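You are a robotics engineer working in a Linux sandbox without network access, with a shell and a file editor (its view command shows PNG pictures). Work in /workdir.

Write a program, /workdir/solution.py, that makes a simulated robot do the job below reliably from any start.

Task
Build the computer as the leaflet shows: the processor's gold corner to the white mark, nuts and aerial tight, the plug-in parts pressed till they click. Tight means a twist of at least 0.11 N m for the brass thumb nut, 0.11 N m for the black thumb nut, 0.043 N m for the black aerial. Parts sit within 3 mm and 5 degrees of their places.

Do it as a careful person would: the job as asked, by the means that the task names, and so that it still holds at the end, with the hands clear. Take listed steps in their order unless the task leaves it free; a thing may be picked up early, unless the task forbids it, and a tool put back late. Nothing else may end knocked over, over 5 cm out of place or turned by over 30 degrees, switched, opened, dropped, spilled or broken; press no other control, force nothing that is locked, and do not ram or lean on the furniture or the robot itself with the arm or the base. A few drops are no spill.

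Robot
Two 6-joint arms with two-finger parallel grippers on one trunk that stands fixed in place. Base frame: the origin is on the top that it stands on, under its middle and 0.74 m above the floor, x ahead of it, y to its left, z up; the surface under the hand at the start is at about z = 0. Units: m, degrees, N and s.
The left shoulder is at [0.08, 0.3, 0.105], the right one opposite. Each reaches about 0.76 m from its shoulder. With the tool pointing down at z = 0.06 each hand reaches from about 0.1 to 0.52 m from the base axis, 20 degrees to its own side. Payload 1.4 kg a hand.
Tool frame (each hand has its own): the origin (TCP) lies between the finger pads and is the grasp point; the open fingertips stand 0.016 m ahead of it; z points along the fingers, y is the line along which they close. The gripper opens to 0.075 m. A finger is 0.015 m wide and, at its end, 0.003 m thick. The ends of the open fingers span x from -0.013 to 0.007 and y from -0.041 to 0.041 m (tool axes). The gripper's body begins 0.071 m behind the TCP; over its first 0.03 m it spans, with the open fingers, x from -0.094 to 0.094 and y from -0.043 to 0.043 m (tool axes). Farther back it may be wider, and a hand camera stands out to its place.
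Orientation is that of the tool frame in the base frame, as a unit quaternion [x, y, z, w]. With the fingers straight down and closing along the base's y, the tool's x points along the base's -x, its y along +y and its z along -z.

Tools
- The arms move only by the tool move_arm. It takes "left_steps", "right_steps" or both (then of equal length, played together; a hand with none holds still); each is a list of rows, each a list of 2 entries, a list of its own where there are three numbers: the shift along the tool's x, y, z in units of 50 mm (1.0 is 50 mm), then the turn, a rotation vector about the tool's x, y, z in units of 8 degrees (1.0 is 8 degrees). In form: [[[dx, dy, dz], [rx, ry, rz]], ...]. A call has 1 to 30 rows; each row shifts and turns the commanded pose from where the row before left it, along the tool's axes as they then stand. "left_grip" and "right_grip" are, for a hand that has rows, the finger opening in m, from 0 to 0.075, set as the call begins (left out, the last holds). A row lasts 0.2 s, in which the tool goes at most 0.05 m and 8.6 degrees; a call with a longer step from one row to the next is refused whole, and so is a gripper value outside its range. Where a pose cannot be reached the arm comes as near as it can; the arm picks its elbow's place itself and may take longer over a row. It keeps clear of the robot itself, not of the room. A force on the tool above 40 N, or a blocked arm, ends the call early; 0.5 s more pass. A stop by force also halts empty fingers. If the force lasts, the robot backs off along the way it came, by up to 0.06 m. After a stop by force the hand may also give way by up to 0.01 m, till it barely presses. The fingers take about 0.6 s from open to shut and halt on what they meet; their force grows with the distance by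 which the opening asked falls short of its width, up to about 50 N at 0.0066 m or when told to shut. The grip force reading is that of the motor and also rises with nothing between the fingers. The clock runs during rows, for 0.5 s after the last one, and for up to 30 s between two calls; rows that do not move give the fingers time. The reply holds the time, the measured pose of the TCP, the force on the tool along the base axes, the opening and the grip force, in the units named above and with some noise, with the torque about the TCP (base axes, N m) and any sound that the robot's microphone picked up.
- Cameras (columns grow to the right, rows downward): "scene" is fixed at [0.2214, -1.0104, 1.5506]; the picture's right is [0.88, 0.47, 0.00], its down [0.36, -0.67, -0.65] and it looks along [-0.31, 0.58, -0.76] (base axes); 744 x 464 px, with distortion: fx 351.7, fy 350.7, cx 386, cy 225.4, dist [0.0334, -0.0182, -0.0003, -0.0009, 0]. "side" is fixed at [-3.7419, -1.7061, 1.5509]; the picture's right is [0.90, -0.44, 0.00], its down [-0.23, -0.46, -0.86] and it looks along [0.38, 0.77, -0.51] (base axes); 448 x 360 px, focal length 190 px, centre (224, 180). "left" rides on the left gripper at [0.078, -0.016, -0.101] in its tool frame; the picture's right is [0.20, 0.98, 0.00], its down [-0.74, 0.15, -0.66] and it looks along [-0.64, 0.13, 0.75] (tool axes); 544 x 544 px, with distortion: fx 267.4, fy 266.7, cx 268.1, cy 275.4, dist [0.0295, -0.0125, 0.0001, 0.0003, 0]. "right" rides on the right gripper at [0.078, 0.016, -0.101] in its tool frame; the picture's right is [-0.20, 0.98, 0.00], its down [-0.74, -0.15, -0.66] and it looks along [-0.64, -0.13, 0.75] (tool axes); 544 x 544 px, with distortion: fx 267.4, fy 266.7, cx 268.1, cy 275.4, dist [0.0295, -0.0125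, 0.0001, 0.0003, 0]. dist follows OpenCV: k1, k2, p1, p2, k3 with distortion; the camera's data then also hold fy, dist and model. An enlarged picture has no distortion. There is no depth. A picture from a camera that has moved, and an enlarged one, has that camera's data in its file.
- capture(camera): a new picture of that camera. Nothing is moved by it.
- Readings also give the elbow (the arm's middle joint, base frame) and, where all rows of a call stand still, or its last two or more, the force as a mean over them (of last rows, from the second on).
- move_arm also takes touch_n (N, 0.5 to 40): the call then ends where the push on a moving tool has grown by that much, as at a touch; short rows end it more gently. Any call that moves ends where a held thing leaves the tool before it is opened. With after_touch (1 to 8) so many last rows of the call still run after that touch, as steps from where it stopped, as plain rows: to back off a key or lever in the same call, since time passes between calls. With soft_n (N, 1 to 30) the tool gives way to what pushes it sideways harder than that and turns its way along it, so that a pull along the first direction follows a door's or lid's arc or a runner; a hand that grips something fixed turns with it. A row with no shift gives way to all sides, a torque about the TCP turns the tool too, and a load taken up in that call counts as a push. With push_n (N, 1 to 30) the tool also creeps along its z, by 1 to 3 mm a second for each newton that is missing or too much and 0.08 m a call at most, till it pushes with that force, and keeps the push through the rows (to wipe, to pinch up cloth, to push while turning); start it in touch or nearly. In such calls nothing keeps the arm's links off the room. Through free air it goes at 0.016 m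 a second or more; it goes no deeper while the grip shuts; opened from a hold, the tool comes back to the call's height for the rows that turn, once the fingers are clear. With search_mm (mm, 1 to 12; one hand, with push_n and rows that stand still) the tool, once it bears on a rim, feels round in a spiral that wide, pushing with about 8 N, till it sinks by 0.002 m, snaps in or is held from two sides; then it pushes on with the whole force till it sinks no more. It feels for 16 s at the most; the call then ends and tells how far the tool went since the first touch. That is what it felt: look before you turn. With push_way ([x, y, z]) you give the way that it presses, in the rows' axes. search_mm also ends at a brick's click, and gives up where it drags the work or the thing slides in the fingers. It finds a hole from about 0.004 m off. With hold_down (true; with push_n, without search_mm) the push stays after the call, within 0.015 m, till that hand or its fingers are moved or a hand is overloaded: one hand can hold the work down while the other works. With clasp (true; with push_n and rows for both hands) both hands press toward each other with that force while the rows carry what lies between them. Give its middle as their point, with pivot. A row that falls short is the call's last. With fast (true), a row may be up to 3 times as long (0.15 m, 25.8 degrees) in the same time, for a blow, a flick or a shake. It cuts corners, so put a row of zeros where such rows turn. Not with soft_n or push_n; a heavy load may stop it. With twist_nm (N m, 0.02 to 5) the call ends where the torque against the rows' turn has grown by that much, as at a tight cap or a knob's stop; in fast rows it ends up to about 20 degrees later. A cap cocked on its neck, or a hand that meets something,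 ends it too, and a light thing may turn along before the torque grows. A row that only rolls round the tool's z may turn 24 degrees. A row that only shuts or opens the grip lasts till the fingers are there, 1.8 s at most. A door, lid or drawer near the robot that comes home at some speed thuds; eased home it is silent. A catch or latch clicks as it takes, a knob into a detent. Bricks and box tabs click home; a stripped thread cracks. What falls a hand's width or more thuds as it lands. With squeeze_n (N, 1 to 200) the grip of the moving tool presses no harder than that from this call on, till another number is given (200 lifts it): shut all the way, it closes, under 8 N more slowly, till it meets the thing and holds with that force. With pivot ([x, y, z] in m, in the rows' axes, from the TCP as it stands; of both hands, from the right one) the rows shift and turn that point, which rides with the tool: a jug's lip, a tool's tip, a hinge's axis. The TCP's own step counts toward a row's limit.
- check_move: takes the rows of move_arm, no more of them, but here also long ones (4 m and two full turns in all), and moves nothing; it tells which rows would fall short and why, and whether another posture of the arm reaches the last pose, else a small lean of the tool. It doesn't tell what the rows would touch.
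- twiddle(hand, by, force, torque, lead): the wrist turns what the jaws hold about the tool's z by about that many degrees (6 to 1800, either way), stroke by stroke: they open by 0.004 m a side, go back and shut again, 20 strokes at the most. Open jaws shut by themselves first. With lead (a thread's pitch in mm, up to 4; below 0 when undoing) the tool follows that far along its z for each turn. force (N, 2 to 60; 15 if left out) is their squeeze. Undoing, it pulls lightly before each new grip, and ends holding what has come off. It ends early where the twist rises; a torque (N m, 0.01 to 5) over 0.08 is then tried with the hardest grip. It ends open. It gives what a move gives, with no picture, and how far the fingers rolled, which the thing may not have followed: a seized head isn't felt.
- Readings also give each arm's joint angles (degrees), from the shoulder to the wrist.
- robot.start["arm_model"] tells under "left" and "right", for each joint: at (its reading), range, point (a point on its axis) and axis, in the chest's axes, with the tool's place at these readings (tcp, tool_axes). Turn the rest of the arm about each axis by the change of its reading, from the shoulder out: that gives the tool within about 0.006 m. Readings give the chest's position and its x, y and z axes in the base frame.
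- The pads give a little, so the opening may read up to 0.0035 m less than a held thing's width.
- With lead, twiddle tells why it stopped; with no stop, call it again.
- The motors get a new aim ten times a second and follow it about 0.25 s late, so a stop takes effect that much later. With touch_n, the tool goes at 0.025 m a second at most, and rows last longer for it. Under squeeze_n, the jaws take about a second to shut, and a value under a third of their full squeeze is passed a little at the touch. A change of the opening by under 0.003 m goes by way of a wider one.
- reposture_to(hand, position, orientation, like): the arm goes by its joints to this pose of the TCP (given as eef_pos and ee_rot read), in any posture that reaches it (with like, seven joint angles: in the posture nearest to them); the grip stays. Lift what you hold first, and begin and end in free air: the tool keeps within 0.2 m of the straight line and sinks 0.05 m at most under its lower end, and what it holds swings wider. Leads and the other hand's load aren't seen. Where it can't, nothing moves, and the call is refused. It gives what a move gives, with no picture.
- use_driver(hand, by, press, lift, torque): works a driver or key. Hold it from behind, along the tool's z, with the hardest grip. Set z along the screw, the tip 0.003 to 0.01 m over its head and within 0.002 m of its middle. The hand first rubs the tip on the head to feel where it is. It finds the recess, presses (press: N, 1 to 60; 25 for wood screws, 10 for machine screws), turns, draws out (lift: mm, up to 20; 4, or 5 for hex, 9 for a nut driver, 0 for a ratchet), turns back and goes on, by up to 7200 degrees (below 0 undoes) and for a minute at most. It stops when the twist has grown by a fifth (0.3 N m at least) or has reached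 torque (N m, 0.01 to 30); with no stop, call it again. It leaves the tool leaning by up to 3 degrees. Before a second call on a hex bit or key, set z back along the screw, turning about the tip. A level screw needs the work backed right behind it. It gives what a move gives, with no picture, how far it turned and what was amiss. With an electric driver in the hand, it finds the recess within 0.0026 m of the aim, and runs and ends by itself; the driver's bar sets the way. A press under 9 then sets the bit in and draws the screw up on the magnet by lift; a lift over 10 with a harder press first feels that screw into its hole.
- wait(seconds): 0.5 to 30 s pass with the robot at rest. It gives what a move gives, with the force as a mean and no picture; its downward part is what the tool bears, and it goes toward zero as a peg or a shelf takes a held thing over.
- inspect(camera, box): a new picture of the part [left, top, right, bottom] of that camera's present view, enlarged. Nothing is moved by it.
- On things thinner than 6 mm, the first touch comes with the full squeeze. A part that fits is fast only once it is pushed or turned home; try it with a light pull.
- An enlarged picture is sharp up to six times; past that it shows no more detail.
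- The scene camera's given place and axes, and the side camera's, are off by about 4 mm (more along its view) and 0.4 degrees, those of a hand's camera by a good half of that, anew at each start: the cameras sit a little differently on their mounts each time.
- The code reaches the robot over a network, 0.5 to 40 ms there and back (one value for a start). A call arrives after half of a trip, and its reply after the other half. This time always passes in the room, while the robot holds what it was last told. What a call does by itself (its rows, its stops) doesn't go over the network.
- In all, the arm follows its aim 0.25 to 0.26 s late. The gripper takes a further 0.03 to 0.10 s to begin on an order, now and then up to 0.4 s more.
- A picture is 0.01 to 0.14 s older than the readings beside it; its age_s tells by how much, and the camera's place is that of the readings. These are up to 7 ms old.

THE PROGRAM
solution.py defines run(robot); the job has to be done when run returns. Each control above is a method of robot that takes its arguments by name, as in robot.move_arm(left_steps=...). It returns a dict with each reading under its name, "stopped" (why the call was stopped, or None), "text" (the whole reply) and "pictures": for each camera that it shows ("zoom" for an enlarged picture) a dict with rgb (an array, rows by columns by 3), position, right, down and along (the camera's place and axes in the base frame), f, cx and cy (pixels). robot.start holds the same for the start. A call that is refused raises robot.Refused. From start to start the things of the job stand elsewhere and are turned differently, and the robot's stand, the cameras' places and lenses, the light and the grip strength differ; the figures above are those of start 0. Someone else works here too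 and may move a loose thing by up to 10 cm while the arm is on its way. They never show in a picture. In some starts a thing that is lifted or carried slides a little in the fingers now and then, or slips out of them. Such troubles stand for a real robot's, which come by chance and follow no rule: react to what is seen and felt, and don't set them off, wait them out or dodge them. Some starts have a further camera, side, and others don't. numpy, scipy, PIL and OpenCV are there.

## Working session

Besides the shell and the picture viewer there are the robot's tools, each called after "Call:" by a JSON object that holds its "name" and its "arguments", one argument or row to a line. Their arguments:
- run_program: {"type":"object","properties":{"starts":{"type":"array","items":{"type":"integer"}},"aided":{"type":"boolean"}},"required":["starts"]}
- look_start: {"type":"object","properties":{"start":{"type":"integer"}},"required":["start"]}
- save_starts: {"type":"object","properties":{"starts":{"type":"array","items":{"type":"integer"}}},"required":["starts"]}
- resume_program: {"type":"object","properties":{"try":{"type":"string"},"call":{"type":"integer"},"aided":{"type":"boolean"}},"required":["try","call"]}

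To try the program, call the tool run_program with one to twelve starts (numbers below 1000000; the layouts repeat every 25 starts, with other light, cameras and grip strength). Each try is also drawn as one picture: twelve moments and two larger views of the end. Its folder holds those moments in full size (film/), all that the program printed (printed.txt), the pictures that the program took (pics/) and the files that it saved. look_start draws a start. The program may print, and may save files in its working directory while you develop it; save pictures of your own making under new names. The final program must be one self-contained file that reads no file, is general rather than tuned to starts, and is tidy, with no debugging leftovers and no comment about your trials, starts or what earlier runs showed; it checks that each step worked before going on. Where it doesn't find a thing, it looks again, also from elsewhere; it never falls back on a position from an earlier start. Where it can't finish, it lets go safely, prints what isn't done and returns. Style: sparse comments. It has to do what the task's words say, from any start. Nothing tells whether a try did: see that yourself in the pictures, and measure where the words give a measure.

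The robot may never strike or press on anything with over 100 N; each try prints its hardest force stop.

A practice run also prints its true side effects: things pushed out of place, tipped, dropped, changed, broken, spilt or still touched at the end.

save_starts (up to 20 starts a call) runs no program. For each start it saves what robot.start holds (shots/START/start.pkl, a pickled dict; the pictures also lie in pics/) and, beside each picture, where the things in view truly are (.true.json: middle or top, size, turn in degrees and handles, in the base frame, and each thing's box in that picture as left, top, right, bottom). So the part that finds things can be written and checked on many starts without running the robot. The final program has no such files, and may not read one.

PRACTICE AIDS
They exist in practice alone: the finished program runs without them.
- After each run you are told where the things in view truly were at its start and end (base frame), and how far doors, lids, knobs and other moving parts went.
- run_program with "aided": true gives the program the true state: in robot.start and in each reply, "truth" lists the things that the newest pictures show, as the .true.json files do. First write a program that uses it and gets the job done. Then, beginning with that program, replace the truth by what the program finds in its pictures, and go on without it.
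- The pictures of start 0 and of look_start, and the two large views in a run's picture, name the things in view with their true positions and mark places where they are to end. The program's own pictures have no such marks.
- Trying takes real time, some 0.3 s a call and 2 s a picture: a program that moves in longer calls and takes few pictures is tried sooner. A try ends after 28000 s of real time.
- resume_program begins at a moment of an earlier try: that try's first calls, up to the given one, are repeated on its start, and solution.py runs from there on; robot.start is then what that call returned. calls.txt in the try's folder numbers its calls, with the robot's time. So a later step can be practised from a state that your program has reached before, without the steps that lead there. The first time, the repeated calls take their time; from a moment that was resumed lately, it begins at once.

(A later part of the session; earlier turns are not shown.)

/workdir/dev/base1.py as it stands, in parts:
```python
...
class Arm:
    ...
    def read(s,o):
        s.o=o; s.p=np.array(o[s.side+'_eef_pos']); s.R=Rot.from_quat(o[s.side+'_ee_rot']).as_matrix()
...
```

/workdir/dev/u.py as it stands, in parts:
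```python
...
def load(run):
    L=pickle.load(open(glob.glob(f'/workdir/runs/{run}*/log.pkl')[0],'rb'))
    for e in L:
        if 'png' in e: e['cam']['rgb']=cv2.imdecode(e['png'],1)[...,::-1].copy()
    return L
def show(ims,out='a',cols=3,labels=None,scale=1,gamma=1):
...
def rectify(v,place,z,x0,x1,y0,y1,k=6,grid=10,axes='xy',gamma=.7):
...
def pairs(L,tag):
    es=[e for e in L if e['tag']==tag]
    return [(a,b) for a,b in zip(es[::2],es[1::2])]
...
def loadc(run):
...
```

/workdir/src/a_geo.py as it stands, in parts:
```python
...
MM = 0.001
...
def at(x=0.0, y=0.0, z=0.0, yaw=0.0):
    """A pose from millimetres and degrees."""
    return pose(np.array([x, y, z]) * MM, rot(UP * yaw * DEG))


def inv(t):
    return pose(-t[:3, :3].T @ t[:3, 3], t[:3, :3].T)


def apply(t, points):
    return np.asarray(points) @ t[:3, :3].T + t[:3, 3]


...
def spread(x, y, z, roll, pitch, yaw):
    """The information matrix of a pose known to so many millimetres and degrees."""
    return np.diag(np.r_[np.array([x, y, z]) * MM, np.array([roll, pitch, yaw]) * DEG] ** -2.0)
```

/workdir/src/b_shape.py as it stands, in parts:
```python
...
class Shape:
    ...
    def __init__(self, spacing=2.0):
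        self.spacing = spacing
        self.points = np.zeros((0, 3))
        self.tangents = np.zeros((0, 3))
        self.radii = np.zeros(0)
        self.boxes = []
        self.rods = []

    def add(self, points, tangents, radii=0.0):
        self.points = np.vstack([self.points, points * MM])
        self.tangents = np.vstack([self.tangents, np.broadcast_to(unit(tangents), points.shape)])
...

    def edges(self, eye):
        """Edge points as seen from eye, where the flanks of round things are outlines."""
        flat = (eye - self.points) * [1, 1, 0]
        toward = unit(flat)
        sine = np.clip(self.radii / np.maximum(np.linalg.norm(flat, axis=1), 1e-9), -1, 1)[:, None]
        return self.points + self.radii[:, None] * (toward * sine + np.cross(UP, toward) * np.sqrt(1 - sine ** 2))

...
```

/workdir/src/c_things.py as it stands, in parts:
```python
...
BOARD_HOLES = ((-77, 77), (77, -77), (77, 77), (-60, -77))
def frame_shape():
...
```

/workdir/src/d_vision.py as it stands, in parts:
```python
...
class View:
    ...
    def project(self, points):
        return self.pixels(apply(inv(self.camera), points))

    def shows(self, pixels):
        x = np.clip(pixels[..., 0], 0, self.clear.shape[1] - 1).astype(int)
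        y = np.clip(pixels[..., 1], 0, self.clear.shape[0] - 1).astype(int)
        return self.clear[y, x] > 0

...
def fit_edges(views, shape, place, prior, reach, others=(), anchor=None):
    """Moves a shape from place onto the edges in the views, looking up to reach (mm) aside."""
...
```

```bash
cd /workdir && python -c "
import json
d=json.load(open('shots/1/pics/000_left.true.json'))
print(d.keys())
for t in d['things'][:30]: print({k:v for k,v in t.items() if k!='box'})
d=json.load(open('shots/1/pics/000_scene.true.json'))
for t in d['things'][:40]: print({k:v for k,v in t.items() if k!='box'})
"; ls start0/pics runs
```

```text
dict_keys(['time_s', 'things'])
{'name': 'main board', 'centre': [0.415, 0.258, 0.05], 'size': [0.17, 0.17, 0.056], 'yaw': -88.0, 'tilt': 0, 'foot_top_z': [0.022, 0.078]}
{'name': 'processor', 'centre': [0.356, 0.468, 0.018], 'size': [0.038, 0.038, 0.004], 'yaw': 26.0, 'tilt': 0, 'foot_top_z': [0.016, 0.02]}
{'name': 'heat sink', 'centre': [0.13, 0.171, 0.02], 'size': [0.056, 0.106, 0.039], 'yaw': -34.0, 'tilt': 0, 'foot_top_z': [0.0, 0.039]}
{'name': 'power supply', 'centre': [0.16, -0.19, 0.023], 'size': [0.055, 0.095, 0.045], 'yaw': -22.0, 'tilt': 0, 'foot_top_z': [0.0, 0.045]}
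{'name': 'memory stick', 'centre': [0.417, -0.219, 0.025], 'size': [0.007, 0.133, 0.034], 'yaw': -85.0, 'tilt': 0, 'foot_top_z': [0.008, 0.042]}
{'name': 'disk drive', 'centre': [0.491, -0.317, 0.058], 'size': [0.07, 0.01, 0.1], 'yaw': -85.0, 'tilt': 0, 'foot_top_z': [0.008, 0.108]}
{'name': 'black thumb nut', 'centre': [0.289, -0.416, 0.008], 'size': [0.021, 0.021, 0.015], 'yaw': -112.0, 'tilt': 0, 'foot_top_z': [0.0, 0.015]}
{'name': 'memory stick', 'centre': [0.42, -0.255, 0.025], 'size': [0.007, 0.133, 0.034], 'yaw': -85.0, 'tilt': 0, 'foot_top_z': [0.008, 0.042]}
{'name': 'disk drive', 'centre': [0.45, -0.32, 0.058], 'size': [0.07, 0.01, 0.1], 'yaw': -85.0, 'tilt': 0, 'foot_top_z': [0.008, 0.108]}
{'name': 'cooling fan', 'centre': [0.231, 0.251, 0.008], 'size': [0.056, 0.056, 0.015], 'yaw': -92.0, 'tilt': 0, 'foot_top_z': [0.0, 0.015]}
{'name': 'network card', 'centre': [0.402, -0.324, 0.039], 'size': [0.094, 0.015, 0.062], 'yaw': -85.0, 'tilt': 3, 'foot_top_z': [0.007, 0.07]}
{'name': 'orange boot stick', 'centre': [0.36, -0.302, 0.034], 'size': [0.018, 0.008, 0.052], 'yaw': -85.0, 'tilt': 0, 'foot_top_z': [0.008, 0.06]}
{'name': 'black aerial', 'centre': [0.364, -0.352, 0.058], 'size': [0.014, 0.014, 0.1], 'yaw': -85.0, 'tilt': 0, 'foot_top_z': [0.008, 0.108]}
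{'name': 'parts stand', 'centre': [0.422, -0.285, 0.013], 'size': [0.17, 0.17, 0.026], 'yaw': -85.0, 'tilt': 0, 'foot_top_z': [0.0, 0.026]}
{'name': 'pink block', 'centre': [0.356, 0.468, 0.008], 'size': [0.056, 0.056, 0.016], 'yaw': -64.0, 'tilt': 0, 'foot_top_z': [0.0, 0.016]}
{'name': 'computer frame', 'centre': [0.35, 0.0, 0.016], 'size': [0.3, 0.2, 0.032], 'yaw': -90.0, 'tilt': 0, 'foot_top_z': [0.0, 0.032]}
{'name': 'main board', 'centre': [0.415, 0.258, 0.05], 'size': [0.17, 0.17, 0.056], 'yaw': -88.0, 'tilt': 0, 'foot_top_z': [0.022, 0.078]}
{'name': 'processor', 'centre': [0.356, 0.468, 0.018], 'size': [0.038, 0.038, 0.004], 'yaw': 26.0, 'tilt': 0, 'foot_top_z': [0.016, 0.02]}
{'name': 'heat sink', 'centre': [0.13, 0.171, 0.02], 'size': [0.056, 0.106, 0.039], 'yaw': -34.0, 'tilt': 0, 'foot_top_z': [0.0, 0.039]}
{'name': 'power supply', 'centre': [0.16, -0.19, 0.023], 'size': [0.055, 0.095, 0.045], 'yaw': -22.0, 'tilt': 0, 'foot_top_z': [0.0, 0.045]}
{'name': 'memory stick', 'centre': [0.417, -0.219, 0.025], 'size': [0.007, 0.133, 0.034], 'yaw': -85.0, 'tilt': 0, 'foot_top_z': [0.008, 0.042]}
{'name': 'disk drive', 'centre': [0.491, -0.317, 0.058], 'size': [0.07, 0.01, 0.1], 'yaw': -85.0, 'tilt': 0, 'foot_top_z': [0.008, 0.108]}
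{'name': 'black thumb nut', 'centre': [0.289, -0.416, 0.008], 'size': [0.021, 0.021, 0.015], 'yaw': -112.0, 'tilt': 0, 'foot_top_z': [0.0, 0.015]}
{'name': 'memory stick', 'centre': [0.42, -0.255, 0.025], 'size': [0.007, 0.133, 0.034], 'yaw': -85.0, 'tilt': 0, 'foot_top_z': [0.008, 0.042]}
{'name': 'disk drive', 'centre': [0.45, -0.32, 0.058], 'size': [0.07, 0.01, 0.1], 'yaw': -85.0, 'tilt': 0, 'foot_top_z': [0.008, 0.108]}
{'name': 'cooling fan', 'centre': [0.231, 0.251, 0.008], 'size': [0.056, 0.056, 0.015], 'yaw': -92.0, 'tilt': 0, 'foot_top_z': [0.0, 0.015]}
{'name': 'network card', 'centre': [0.402, -0.324, 0.039], 'size': [0.094, 0.015, 0.062], 'yaw': -85.0, 'tilt': 3, 'foot_top_z': [0.007, 0.07]}
{'name': 'orange boot stick', 'centre': [0.36, -0.302, 0.034], 'size': [0.018, 0.008, 0.052], 'yaw': -85.0, 'tilt': 0, 'foot_top_z': [0.008, 0.06]}
{'name': 'black aerial', 'centre': [0.364, -0.352, 0.058], 'size': [0.014, 0.014, 0.1], 'yaw': -85.0, 'tilt': 0, 'foot_top_z': [0.008, 0.108]}
{'name': 'parts stand', 'centre': [0.422, -0.285, 0.013], 'size': [0.17, 0.17, 0.026], 'yaw': -85.0, 'tilt': 0, 'foot_top_z': [0.0, 0.026]}
{'name': 'pink block', 'centre': [0.356, 0.468, 0.008], 'size': [0.056, 0.056, 0.016], 'yaw': -64.0, 'tilt': 0, 'foot_top_z': [0.0, 0.016]}
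{'name': 'computer frame', 'centre': [0.35, 0.0, 0.016], 'size': [0.3, 0.2, 0.032], 'yaw': -90.0, 'tilt': 0, 'foot_top_z': [0.0, 0.032]}
runs:
003_start4
004_start0
005_start0
006_start0
007_start0
007_start1
007_start2
008_start1
008_start20
008_start4
009_start1
010_start1
010_start4
011_start1
012_start1

start0/pics:
000_left.json
000_left.png
000_right.json
000_right.png
000_scene.json
000_scene.png
000_side.json
000_side.png
```

```bash
cd /workdir && ./py <<'E'
L=load('008_start1')
from collections import Counter
print(Counter(e['tag'] for e in L))
ims=[];lab=[]
for tag in ('board','frame','stand'):
    p=pairs(L,tag)
    for k in (0,len(p)//2):
        ims.append(p[k][1]['cam']['rgb'][::-1,::-1]); lab.append(tag)
print(ims[0].shape)
show(ims,labels=lab,gamma=.8)
ims=[e['cam']['rgb'][::-1,::-1] for e in L if e['tag']=='scan']
show(ims,out='b',cols=4,scale=.7,gamma=.8)
E
cat dev/base1.py | head -120
```

```text
Counter({'frame': 48, 'finger': 28, 'board': 14, 'scan': 12, 'stand': 12, 'processor': 10, 'cooling fan': 10, 'heat sink': 10, 'power supply': 6, 'brass thumb nut': 6, 'black thumb nut': 6})
(544, 544, 3)
import numpy as np, cv2, pickle, time
from scipy.spatial.transform import Rotation as Rot
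DOWN=np.diag([-1.,1,-1])
def rz(d): return Rot.from_euler('z',d,degrees=True).as_matrix()
def ry(d): return Rot.from_euler('y',d,degrees=True).as_matrix()
def rx(d): return Rot.from_euler('x',d,degrees=True).as_matrix()
LOG=[]
def save():
    pickle.dump(LOG,open('log.pkl','wb'))
class Arm:
    def __init__(s,robot,side):
        s.r=robot; s.side=side; s.read(robot.start); s.cp=s.p.copy(); s.cR=s.R.copy()
        m=robot.start['arm_model'][side]; k=[0,1,3,4,5,6]
        s.at=np.radians(m['at'])[k]; s.lim=np.radians(m['range'])[k]; s.pt=np.array(m['point'])[k]+[0,0,.105]; s.ax=np.array(m['axis'])[k]; s.ax/=np.linalg.norm(s.ax,axis=1)[:,None]
        s.tcp=np.array(m['tcp'])+[0,0,.105]; s.R0=Rot.from_matrix(np.array(m['tool_axes']).T).as_matrix()
        c=robot.start['pictures'][side]; s.c=c
        s.camR=s.R.T@np.array([c['right'],c['down'],c['along']]).T; s.camp=s.R.T@(c['position']-s.p)
    def fk(s,q):
        R=np.eye(3);t=np.zeros(3);A=[];P=[]
        for i in range(6):
            A.append(R@s.ax[i]);P.append(R@s.pt[i]+t)
            Ri=cv2.Rodrigues(s.ax[i]*(q[i]-s.at[i]))[0]; t=t+R@(s.pt[i]-Ri@s.pt[i]); R=R@Ri
        p=R@s.tcp+t; A=np.array(A)
        return p,R@s.R0,np.vstack([np.cross(A,p-np.array(P)).T,A.T])
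    def ik(s,p,R):
        q=s.at.copy()
        for i in range(60):
            a,b,J=s.fk(q); e=np.r_[p-a,Rot.from_matrix(R@b.T).as_rotvec()]
            if np.abs(e).max()<1e-6: return q
            d=J.T@np.linalg.solve(J@J.T+1e-5*np.eye(6),e); q=q+d*min(1,.3/np.abs(d).max())
    def ok(s,p,R):
        q=s.ik(np.array(p),R)
        return q is not None and np.all(q>s.lim[:,0]+.01) and np.all(q<s.lim[:,1]-.01) and q[2]>np.radians(22)
    def read(s,o):
        s.o=o; s.p=np.array(o[s.side+'_eef_pos']); s.R=Rot.from_quat(o[s.side+'_ee_rot']).as_matrix()
    def rows(s,p,R,step=0.03,ang=6,hold=0):
        p=np.array(p,float)
        rv=Rot.from_matrix(s.cR.T@R).as_rotvec()
        n=int(max(1,np.ceil(np.linalg.norm(p-s.cp)/step),np.ceil(np.degrees(np.linalg.norm(rv))/ang)))
        out=[];d=(p-s.cp)/n
        for i in range(n):
            out.append([list(s.cR.T@d/0.05),list(np.degrees(rv)/n/8)])
            s.cR=s.cR@Rot.from_rotvec(rv/n).as_matrix()
        s.cp=p
        return out+[[[0,0,0],[0,0,0]]]*hold
    def go(s,p,R=None,grip=None,step=0.03,ang=6,hold=0,**kw):
        R=s.cR if R is None else R
        rows=s.rows(p,R,step,ang,hold)
        for i in range(0,len(rows),30):
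            a={s.side+'_steps':rows[i:i+30]}
            if grip is not None: a[s.side+'_grip']=grip
            o=s.r.move_arm(**a,**kw); s.read(o)
            s.say()
        return o
    def say(s):
        o=s.o
        extra=[l for l in o['text'].split('\n') if not l.startswith(('t:','left_','right_','chest','left joints','right joints'))]
        print(s.side,'t',o['t'],'cmd',np.round(s.cp,4),'err',np.round((s.p-s.cp)*1000,1),np.round(np.degrees(Rot.from_matrix(s.R@s.cR.T).as_rotvec()),2),o['stopped'],o[s.side+'_contact_force'],o[s.side+'_ft_torque'],o[s.side+'_joint angles'],o[s.side+'_opening'],extra)
    def pic(s,tag,box=None):
        o=s.r.capture(camera=s.side) if box is None else s.r.inspect(camera=s.side,box=[float(b) for b in box])
        c=list(o['pictures'].values())[0]
        LOG.append(dict(tag=tag,side=s.side,q=s.o[s.side+'_joint angles'],p=s.p,R=s.R,cp=s.cp,cR=s.cR,F=s.o[s.side+'_contact_force'],M=s.o[s.side+'_ft_torque'],opening=s.o[s.side+'_opening'],cam={k:v for k,v in c.items() if k!='rgb'},png=cv2.imencode('.png',c['rgb'][...,::-1])[1],truth=o.get('truth')))
        return c
    def view(s,tag,target,d,yaw,tilt,radius,row=130,zmin=0.1,full=True,roll=0):
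        R=rz(yaw)@ry(-tilt)@rx(roll)@DOWN
        ray=np.array([0,(row-275)/267.,1]);ray/=np.linalg.norm(ray)
        while True:
            p=np.array(target)-R@(s.camp+s.camR@ray*d)
            if p[2]>=zmin: break
            d+=0.005
        if not s.ok(p,R): print('skip',tag,yaw,tilt,p); return
        s.go(p,R,hold=2)
        if full: s.pic(tag)
        if radius:
            h=min(row,max(46,radius/d*267*1.3+10))
            s.pic(tag,[268-h,row-h,268+h,row+h])
    def say(s):
        o=s.o
        extra=[l for l in o['text'].split('\n') if not l.startswith(('t:','left_','right_','chest','left joints','right joints'))]
        print(s.side,'t',o['t'],'cmd',np.round(s.cp,4),'err',np.round((s.p-s.cp)*1000,1),np.round(np.degrees(Rot.from_matrix(s.R@s.cR.T).as_rotvec()),2),o['stopped'],o[s.side+'_contact_force'],o[s.side+'_ft_torque'],o[s.side+'_joint angles'],o[s.side+'_opening'],extra,file=open('log.txt','a'))
        if extra or o['stopped']: print(s.side,o['t'],o['stopped'],extra); s.cp=s.p.copy(); s.cR=s.R.copy(); return True
    def jgo(s,p,R,hold=2):
        q0=s.ik(s.cp,s.cR);q1=s.ik(np.array(p),R)
        n=int(np.degrees(np.abs(q1-q0).max())/4+np.linalg.norm(p-s.cp)/.1)+1
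        rows=[]
        for k in range(1,n+1):
            a,b,_=s.fk(q0+(q1-q0)*k/n); rows+=s.rows(a,b,.045,8)
        rows+=[[[0,0,0],[0,0,0]]]*hold
        for i in range(0,len(rows),30):
            s.read(s.r.move_arm(**{s.side+'_steps':rows[i:i+30]}))
            if s.say(): return False
        return True
    def view(s,tag,target,d,yaw,tilt,radius,row=130,zmin=0.1,full=True,roll=0):
        R=rz(yaw)@ry(-tilt)@rx(roll)@DOWN
        ray=np.array([0,(row-275)/267.,1]);ray/=np.linalg.norm(ray)
        for k in range(12):
            while True:
                p=np.array(target)-R@(s.camp+s.camR@ray*d)
                if p[2]>=zmin: break
                d+=0.005
            if s.ok(p,R): break
            u=p-s.pt[0];u[2]=0;u/=np.linalg.norm(u)
            R=cv2.Rodrigues(np.cross(u,[0,0,1])*np.radians(3))[0]@R
        else: print('skip',tag,yaw,tilt); return
        if not s.jgo(p,R): return
        if full: s.pic(tag)
        if radius:
            h=min(row,max(46,radius/d*267*1.3+10))
            s.pic(tag,[268-h,row-h,268+h,row+h])
```

View /workdir/tmp/a.png

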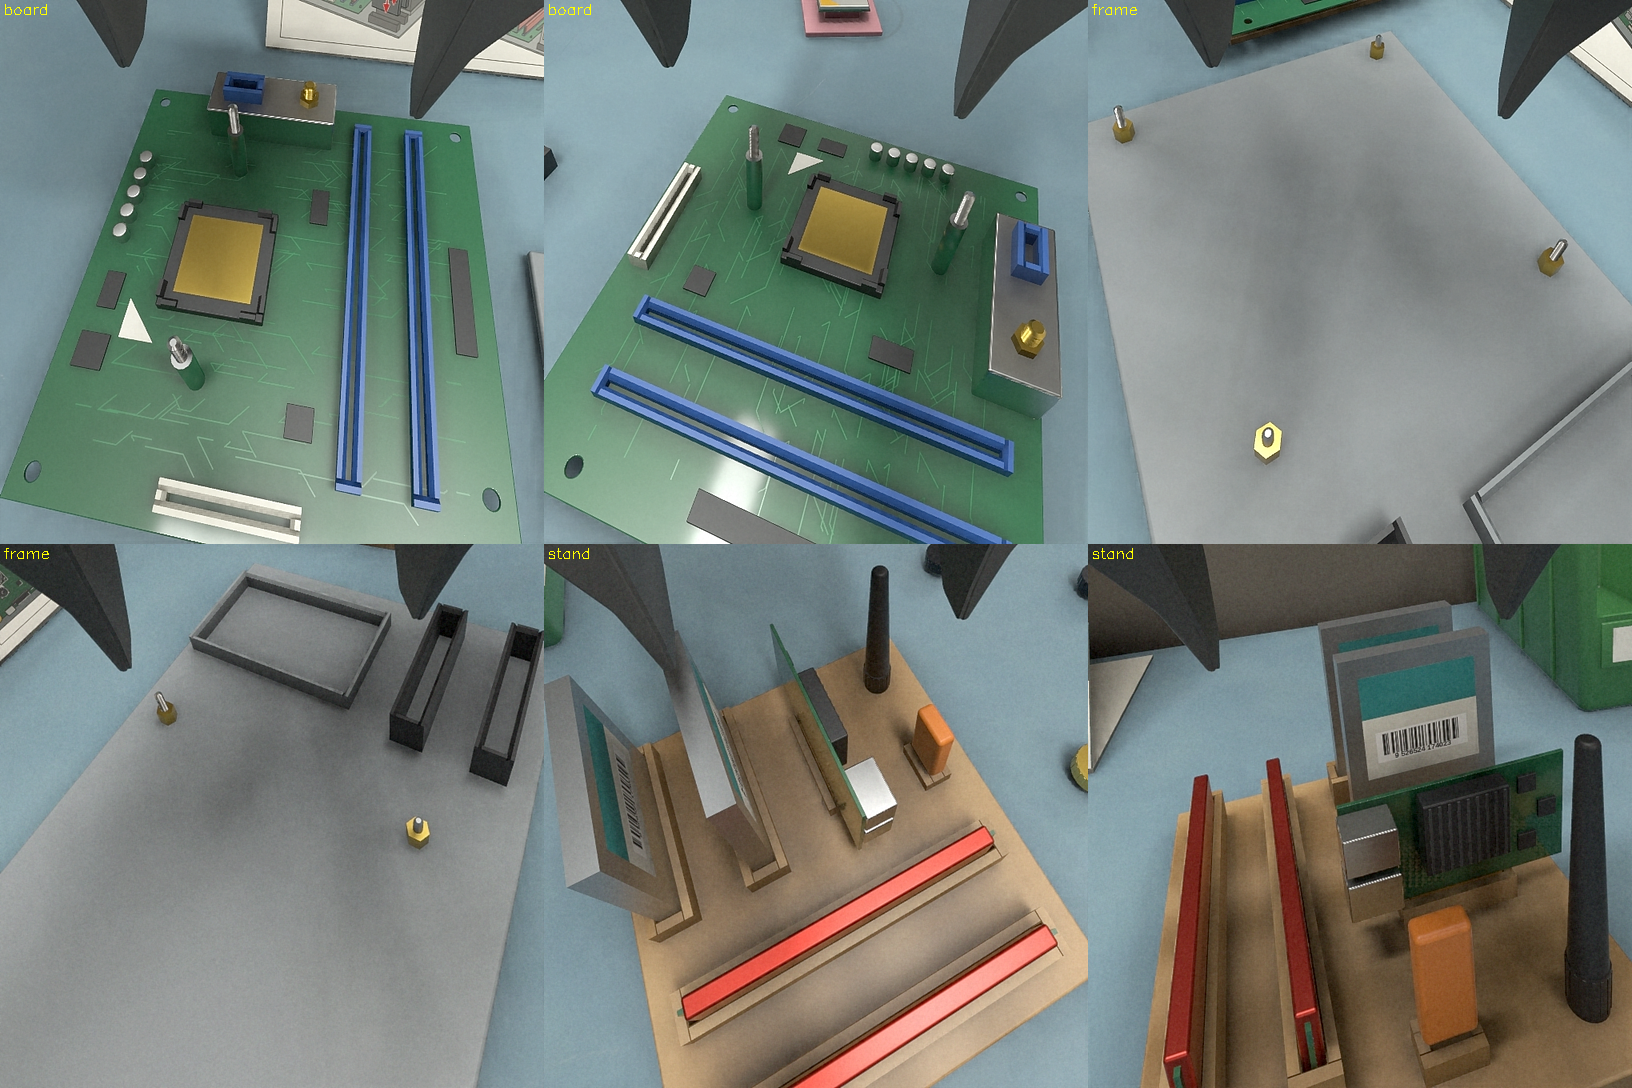

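View /workdir/tmp/b.png

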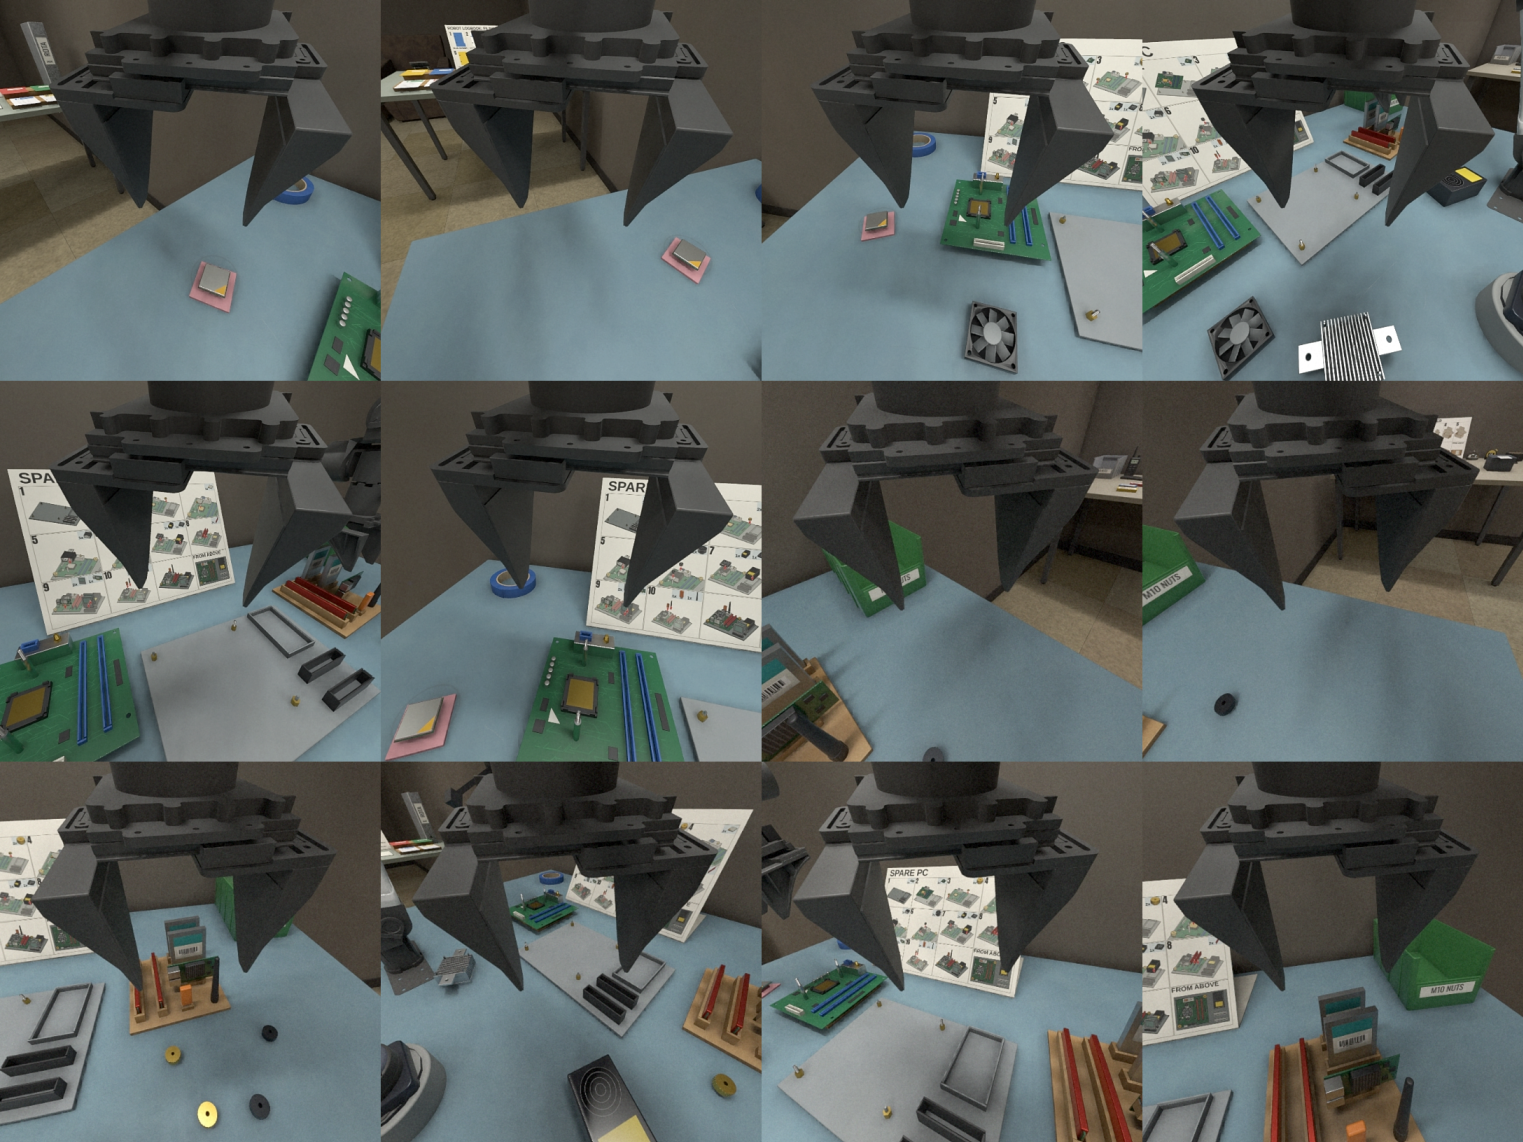

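```bash
cd /workdir && ls runs/011_start1 runs/010_start1 runs/009_start1 && head -c 5000 runs/011_start1/log.txt
```

```text
runs/009_start1:
calls.txt
film
film.png
log.pkl
log.txt
pics
printed.txt
solution.py

runs/010_start1:
calls.pkl
calls.txt
film
film.png
log.txt
pics
printed.txt
solution.py

runs/011_start1:
calls.pkl
calls.txt
film
film.png
log.txt
pics
printed.txt
solution.py
[1] arrive 2.4 [-1.6, 0.2, -0.6] [0.11, 0.46, 0.0] [6.2, -3.3, 1.6]
[2] zero 3.4 [-1.5, 0.1, -0.8] [0.11, 0.46, 0.0] [2.0, -0.9, 0.3]
[3] zero 4.3 [-1.5, 0.1, -0.8] [0.11, 0.46, 0.0] [1.8, -0.6, 0.9]
[4] zero 5.2 [-1.5, 0.1, -0.8] [0.11, 0.46, 0.0] [2.3, -0.3, 1.4]
[5] zero 6.2 [-1.5, 0.1, -0.8] [0.11, 0.46, 0.0] [2.3, -1.4, 0.6]
[6] zero long 9.7 [-1.6, 0.1, -0.8] [0.11, 0.46, 0.0] [1.5, -0.6, 1.3]
[7] zero long 13.3 [-1.6, 0.1, -0.8] [0.11, 0.46, 0.0] [1.6, -2.1, 1.0]
[8] tiny 14.2 [-1.7, 0.1, -0.8] [0.11, 0.46, 0.0] [2.2, -1.0, 0.6]
[9] tiny 15.2 [-1.7, 0.1, -0.8] [0.11, 0.46, 0.0] [1.9, 0.3, 0.7]
[10] tiny 16.1 [-1.7, 0.1, -0.8] [0.11, 0.46, 0.0] [1.0, 0.2, 0.3]
[11] tiny 17.0 [-1.7, 0.1, -0.8] [0.11, 0.46, 0.0] [2.9, -0.8, -0.3]
[12] tiny 18.0 [-1.7, 0.1, -0.8] [0.11, 0.46, 0.0] [1.4, -0.5, 0.1]
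[13] tiny 18.9 [-1.7, 0.1, -0.8] [0.11, 0.46, 0.0] [1.7, -0.2, 1.2]
[14] z 19.9 [-1.2, -0.1, -0.9] [0.0, 0.46, 0.0] [1.3, -0.9, -0.4]
[15] z 20.8 [-1.2, -0.1, -1.0] [0.0, 0.46, 0.0] [-0.8, 0.0, 0.5]
[16] z 21.7 [-1.2, -0.1, -1.0] [0.0, 0.46, 0.0] [0.0, 0.6, -0.1]
[17] z 22.7 [-1.1, -0.1, -1.0] [0.0, 0.46, 0.0] [0.7, -0.6, -0.2]
[18] z 23.6 [-0.5, -0.4, -1.2] [-0.11, 0.34, 0.0] [-0.1, -0.3, 1.5]
[19] z 24.6 [-0.5, -0.4, -1.3] [-0.11, 0.34, 0.0] [-0.9, 0.6, -0.3]
[20] z 25.5 [-0.5, -0.4, -1.3] [-0.11, 0.34, 0.0] [-1.0, 0.1, 0.6]
[21] z 26.4 [-0.5, -0.4, -1.3] [-0.11, 0.34, 0.0] [0.1, 0.4, 0.6]
[22] z 27.4 [-0.6, -0.7, -1.3] [-0.11, 0.23, 0.0] [1.2, -0.2, 0.2]
[23] z 28.3 [-0.1, -1.2, -1.3] [-0.23, 0.11, 0.0] [-0.2, 1.1, 0.2]
[24] z 29.3 [-0.1, -1.2, -1.3] [-0.23, 0.11, 0.0] [0.6, 0.6, 0.2]
[25] z 30.2 [-0.3, -0.5, -2.2] [-0.11, 0.23, 0.0] [2.4, -0.8, 1.9]
[26] x 31.2 [-0.3, -0.5, -2.2] [-0.11, 0.23, 0.0] [0.1, -0.8, 1.2]
[27] x 32.1 [0.0, -0.4, -2.3] [-0.11, 0.23, 0.0] [-0.1, -0.1, 0.4]
[28] x 33.1 [0.0, -0.4, -2.3] [-0.11, 0.23, 0.0] [-0.4, 0.4, -0.1]
[29] x 34.0 [-0.1, -0.5, -2.3] [-0.11, 0.23, 0.0] [-1.8, 1.0, -1.2]
[30] x 35.0 [0.0, -0.6, -2.3] [-0.11, 0.23, 0.0] [-0.8, 1.6, -1.3]
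[31] x 35.9 [0.5, -0.2, -2.5] [-0.11, 0.23, 0.11] [-3.9, 2.2, -1.8]
[32] x 36.8 [0.6, -0.3, -2.5] [-0.11, 0.11, 0.11] [-2.8, 1.0, -1.7]
[33] x 37.8 [0.7, -0.3, -2.5] [-0.11, 0.11, 0.11] [-1.6, 2.1, -0.8]
[34] x 38.7 [0.7, -0.3, -2.5] [-0.11, 0.11, 0.11] [-2.2, 1.6, -1.4]
[35] x 39.7 [2.2, -0.7, -2.8] [-0.23, 0.11, 0.11] [-2.0, 1.0, -1.1]
[36] x 40.6 [2.2, -0.7, -2.8] [-0.23, 0.11, 0.11] [-0.9, 2.2, -1.1]
[37] x 41.5 [2.3, -0.7, -2.8] [-0.23, 0.11, 0.11] [-1.6, 1.7, -1.1]
[38] back 42.5 [0.3, -1.1, -1.3] [0.0, 0.34, 0.0] [0.9, 0.4, 0.8]
[39] updown 44.4 [-0.8, -0.5, -1.0] [0.11, 0.46, 0.0] [1.8, -0.8, 0.9]
[40] updown 46.4 [-0.4, -0.6, -0.8] [0.11, 0.46, 0.0] [1.1, -2.3, 1.4]
[41] updown 48.3 [-0.1, -0.2, -0.6] [0.0, 0.34, 0.11] [1.9, -0.4, 0.7]
[42] updown 50.3 [-0.6, -0.5, 0.8] [0.11, 0.57, 0.0] [0.1, 0.2, -0.8]
[43] updown 52.2 [-0.1, -0.6, -0.5] [0.0, 0.34, 0.11] [1.0, -0.4, 0.1]
[44] slow 57.8 [-0.5, -0.2, 0.3] [0.11, 0.34, 0.11] [1.5, -2.1, 0.5]
[45] slow 63.3 [-0.5, -0.4, 0.0] [0.11, 0.34, 0.0] [1.9, -0.9, 1.3]
[46] slow 68.8 [-0.7, -0.3, -0.5] [0.11, 0.34, 0.11] [1.4, -0.2, 1.2]
[47] slow 74.4 [0.0, -0.8, 1.1] [0.0, 0.23, 0.11] [0.9, -0.6, 0.9]
[48] slow 79.9 [-0.8, -0.1, -0.2] [0.11, 0.34, 0.11] [1.0, -1.3, 0.3]
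[49] hold 84.5 [0.0, -0.9, 1.0] [0.0, 0.23, 0.0] [1.3, -0.8, 1.6]
[50] hold 89.0 [0.1, -0.8, 0.7] [0.0, 0.23, 0.11] [1.1, -0.5, 1.4]
[51] hold 93.6 [-0.4, -0.2, -0.1] [0.11, 0.46, 0.11] [1.7, -0.8, 0.3]
[52] hold 98.1 [-0.8, -0.5, 0.0] [0.11, 0.34, 0.0] [1.6, -1.0, 0.0]
[53] hold 102.7 [-0.2, -0.8, 0.6] [0.0, 0.23, 0.0] [1.4, -0.7, 0.8]
[54] touch 105.4 [-0.6, -0.6, 0.3] [0.0, 0.34, 0.0] [1.1, -0.6, 1.5]
[55] touch 108.1 [-0.7, 0.2, 1.4] [0.11, 0.34, 0.11] [1.2, -0.9, 0.4]
[56] touch 110.9 [0.0, 0.2, 1.9] [0.0, 0.34, 0.11] [0.5, -0.7, 1.0]
[57] touch 113.6 [-0.5, -0.2, 1.0] [0.11, 0.34, 0.0] [1.3, -1.5, 1.1]
[58] touch 116.4 [0.6, -1.0, 1.7] [-0.11, 0.11, 0.0] [0.5, -0.3, 1.8]
[59] soft 118.3 [0.4, -1.2, 1.4] [-0.11, 0.11, 0.0] [0.9, -0.1, 1.0]
[60] soft 120.2 [0.2, -1.1, 0.8] [0.0, 0.11, 0.0] [0.7, -0.5, 0.7]
[61] soft 122.2 [0.4, -1.1, 0.8] [0.0, 0.23, 0.0] [1.1, -0.2, 1.1]
[62] soft 124.1 [0.1, -1.1, 0.3] [0.0, 0.23, 0.0] [2.2, 0.5, 0.9]
[63] soft 126.1 [0.0, -1.7, 1.3] [0.0, 0.11, -0.11] [5.1, -3.7, 0.7]
[64] up 127.0 [0.5, -0.8, 19.7] [-0.11, 0.11, 0.0] [-3.3, 2.4, -1.4]
[65] reposture 127.8 [0.1, -1.1, 0.4] [0.0, 0.23, 0.0] [2.1, -1.5, 2.3]
[66] up 128.8 [-1.0, -1.1, 18.8] [0.0, 0.23, -0.11] [3.3, -1.4, 0.1]
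[67] reposture 129.5 [-0.1, -1.1, 0.0] [0.0, 0.34, 0.0] [1.1, -0.8, 0.5]
[68] up 130.5 [-0.9, -0.1, 18.0] [0.11, 0.34, 0.0] [1.7, -1.3, -1.8]
[69] reposture 131.3 [-0.1, -1.4, 1.3] [0.0, 0.23, -0.11] [6.7, -4.2, 2.6]
[70] reposture 132.0 [-0.3, -0.4, 0.7] [0.11, 0.23, 0.0] [1.3, -1.7, 0.1]
[71] reposture 132.8 [-0.3, -0.4, 0.6] [0.11, 0.23, 0.0] [1.3, -0.8, 1.6]
[72] reposture 133.5 [-0.3, -0.4, 0.6] [0.11, 0.23, 0.0] [1.7, -0.6, 1.1]
```

```bash
cd /workdir && ./py <<'E'
L=loadc('008_start1')
ims=[]
for tag,ks in (('brass thumb nut',(0,2)),('heat sink',(0,3)),('processor',(0,3))):
    p=pairs(L,tag)
    for k in ks: ims.append(p[k][1]['cam']['rgb'][::-1,::-1])
show(ims,gamma=.7)
sc=[e for e in L if e['tag']=='scan']
ims=[rectify(sc[i]['v'],np.eye(4),0,-50,250,-200,200,k=1.5,grid=50) for i in (3,9)]
show(ims,out='b')
E
python - <<'E'
import json,pickle
s=pickle.load(open('/workdir/shots/1/start.pkl','rb'))
print(s['arm_model']['left']); print(s['pictures']['left'].keys())
E
```

```text
{'at': [0.4, 25.73, 0.0, 76.24, 79.24, 89.71, 0.41], 'range': [[-148.0, 173.0], [-88.0, 118.0], [0.0, 0.0], [2.0, 175.0], [-88.0, 88.0], [2.0, 178.0], [-118.0, 118.0]], 'point': [[0.06, 0.3, -0.0409], [0.08, 0.2998, 0.0], [0.08, 0.2998, 0.0], [0.1946, 0.299, 0.2379], [0.4467, 0.2973, 0.2457], [0.4846, 0.2971, 0.1709], [0.4444, 0.2972, 0.1365]], 'axis': [[0.0, 0.0, -1.0], [0.0069, 1.0, 0.0], [0.0, 0.0, 0.0], [0.0069, 1.0, 0.0], [0.0069, 1.0, 0.0], [0.9998, -0.0069, -0.0212], [0.0213, 0.0049, 0.9998]], 'slides': [False, False, False, False, False, False, False], 'tcp': [0.3976, 0.2965, 0.0064], 'tool_axes': [[-0.9998, -0.0002, 0.0213], [-0.0003, 1.0, -0.0049], [-0.0213, -0.0049, -0.9998]]}
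dict_keys(['position', 'right', 'down', 'along', 'f', 'cx', 'cy', 'fy', 'dist', 'model', 'age_s', 'rgb'])
```

View /workdir/tmp/a.png

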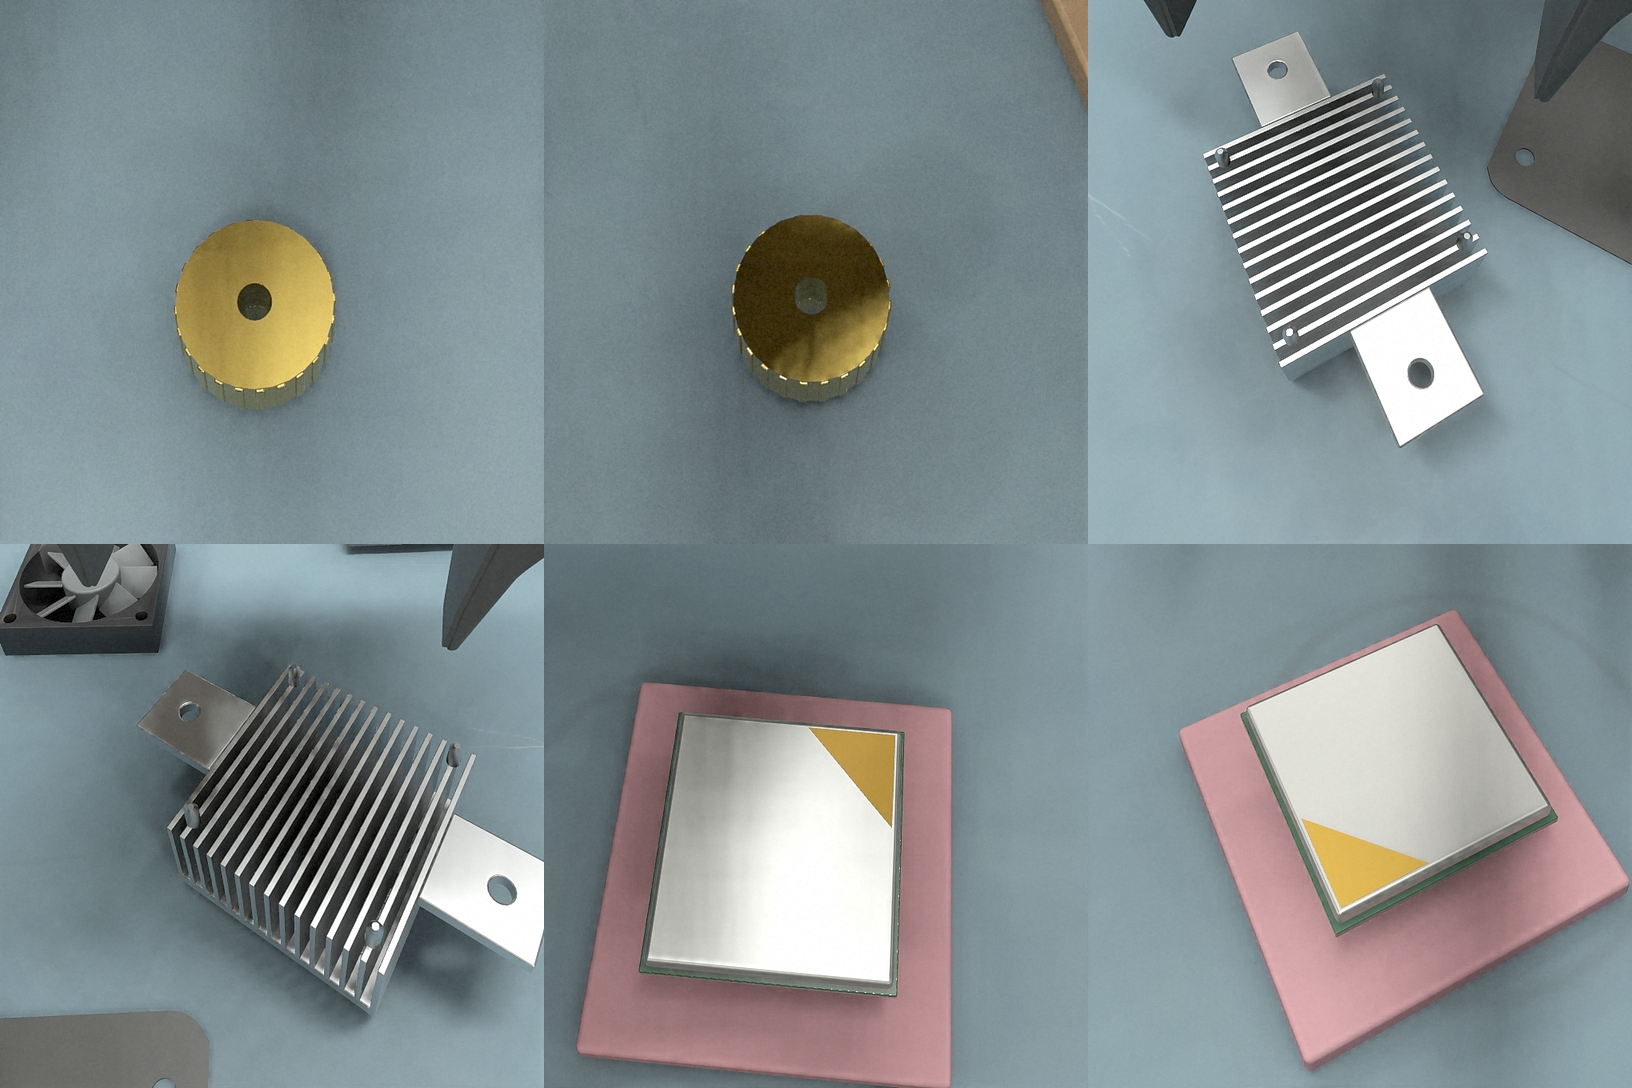

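View /workdir/tmp/b.png

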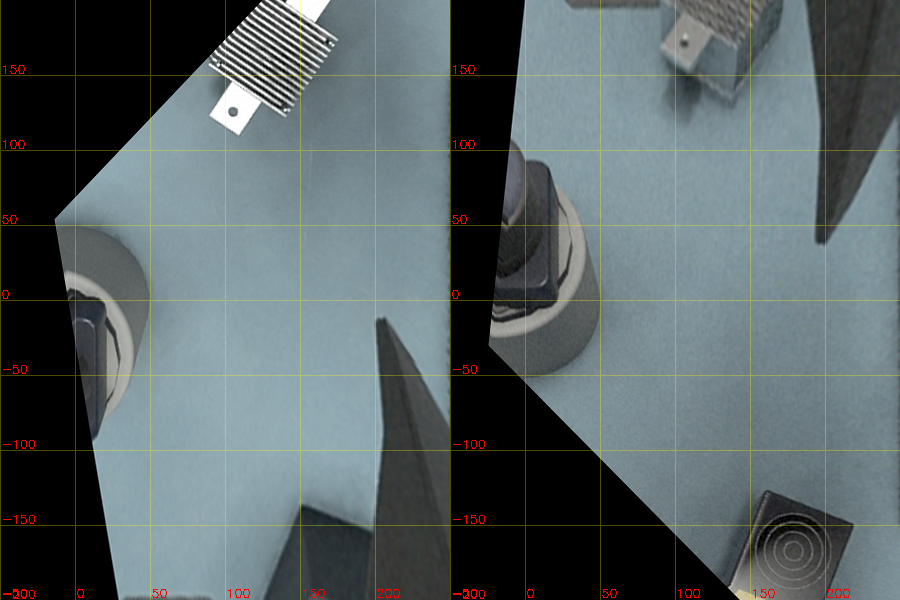

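```bash
cd /workdir && python - <<'E'
s=open('src/b_shape.py').read()
s+='''
    def distance(self, points):
        """How far the nearest of the points is from the solids."""
        nearest = 1.0
        for low, high in self.boxes:
            nearest = min(nearest, gap(np.maximum(low - points, points - high)))
        for x, y, radius, z0, z1 in self.rods:
            aside = np.hypot(points[:, 0] - x, points[:, 1] - y) - radius
            nearest = min(nearest, gap(np.c_[aside, np.maximum(z0 - points[:, 2], points[:, 2] - z1)]))
        return nearest


def gap(outside):
    return float((np.linalg.norm(outside.clip(0), axis=1) + outside.max(1).clip(None, 0)).min())


class Thing:
    """A rigid thing that rests on its base: another thing, a hand, or with None the table."""

    def __init__(self, name, shape, base=None, local=None):
        self.name, self.shape, self.base, self.local = name, shape, base, local

    @property
    def place(self):
        if self.base is None:
            return self.local
        return None if self.base.place is None else self.base.place @ self.local

    def put(self, place, base=None):
        self.base, self.local = base, place if base is None else inv(base.place) @ place


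def clearance(points, things):
    """The gap in millimetres between the points and the things, up to 30."""
    nearest = 30 * MM
    for thing in things:
        local = apply(inv(thing.place), points)
        low, high = thing.shape.points.min(0), thing.shape.points.max(0)
        local = local[np.all((local > low - nearest) & (local < high + nearest), axis=1)]
        if len(local):
            nearest = min(nearest, max(thing.shape.distance(local), 0))
    return nearest / MM
'''
s=s.replace('''        self.rods = []

''','''        self.rods = []
        self.paint = []

''',1)
s=s.replace('''    def edges(self, eye):''','''    def painted(self, colour, x, y, dx, dy, z):
        """A level patch of a telling colour."""
        grid = np.mgrid[-0.5:0.5:5j, -0.5:0.5:5j].reshape(2, -1).T * (dx, dy) + (x, y)
        self.paint.append((colour, np.c_[grid, np.full(len(grid), z)] * MM))
        return self

    def edges(self, eye):''')
open('src/b_shape.py','w').write(s)
E
./py <<'E'
L=loadc('008_start1')
P=pairs(L,'frame')
S=frame_shape()
ims=[]
for a,b in P:
    v=b['v']; f=fit_edges([v],S,at(350,0,3),spread(3,3,3,.5,.5,1),5)
    c=(inv(f.place)@v.camera)[:3,3]/MM
    for (x,y) in BOARD_HOLES:
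        p=np.array([x,y+55,15])*MM; px=v.project(apply(f.place,p))
        d=c-p/MM; el=np.degrees(np.arctan2(d[2],np.hypot(*d[:2])))
        if v.shows(px) and 40<px.min() and px.max()<500 and el<45 and np.linalg.norm(d)<260:
            yaw=np.degrees(np.arctan2(d[1],d[0]))+90
            ims.append((el,(x,y),rectify(v,f.place@at(x,y+55,0,yaw),0,-12,12,-5,40,k=9,grid=5,axes='xz')))
ims.sort(key=lambda t:t[0]); ims=ims[:7]
show([i[2] for i in ims],labels=[(int(i[0]),i[1]) for i in ims],cols=7)
E
```

```text
(no output)
```

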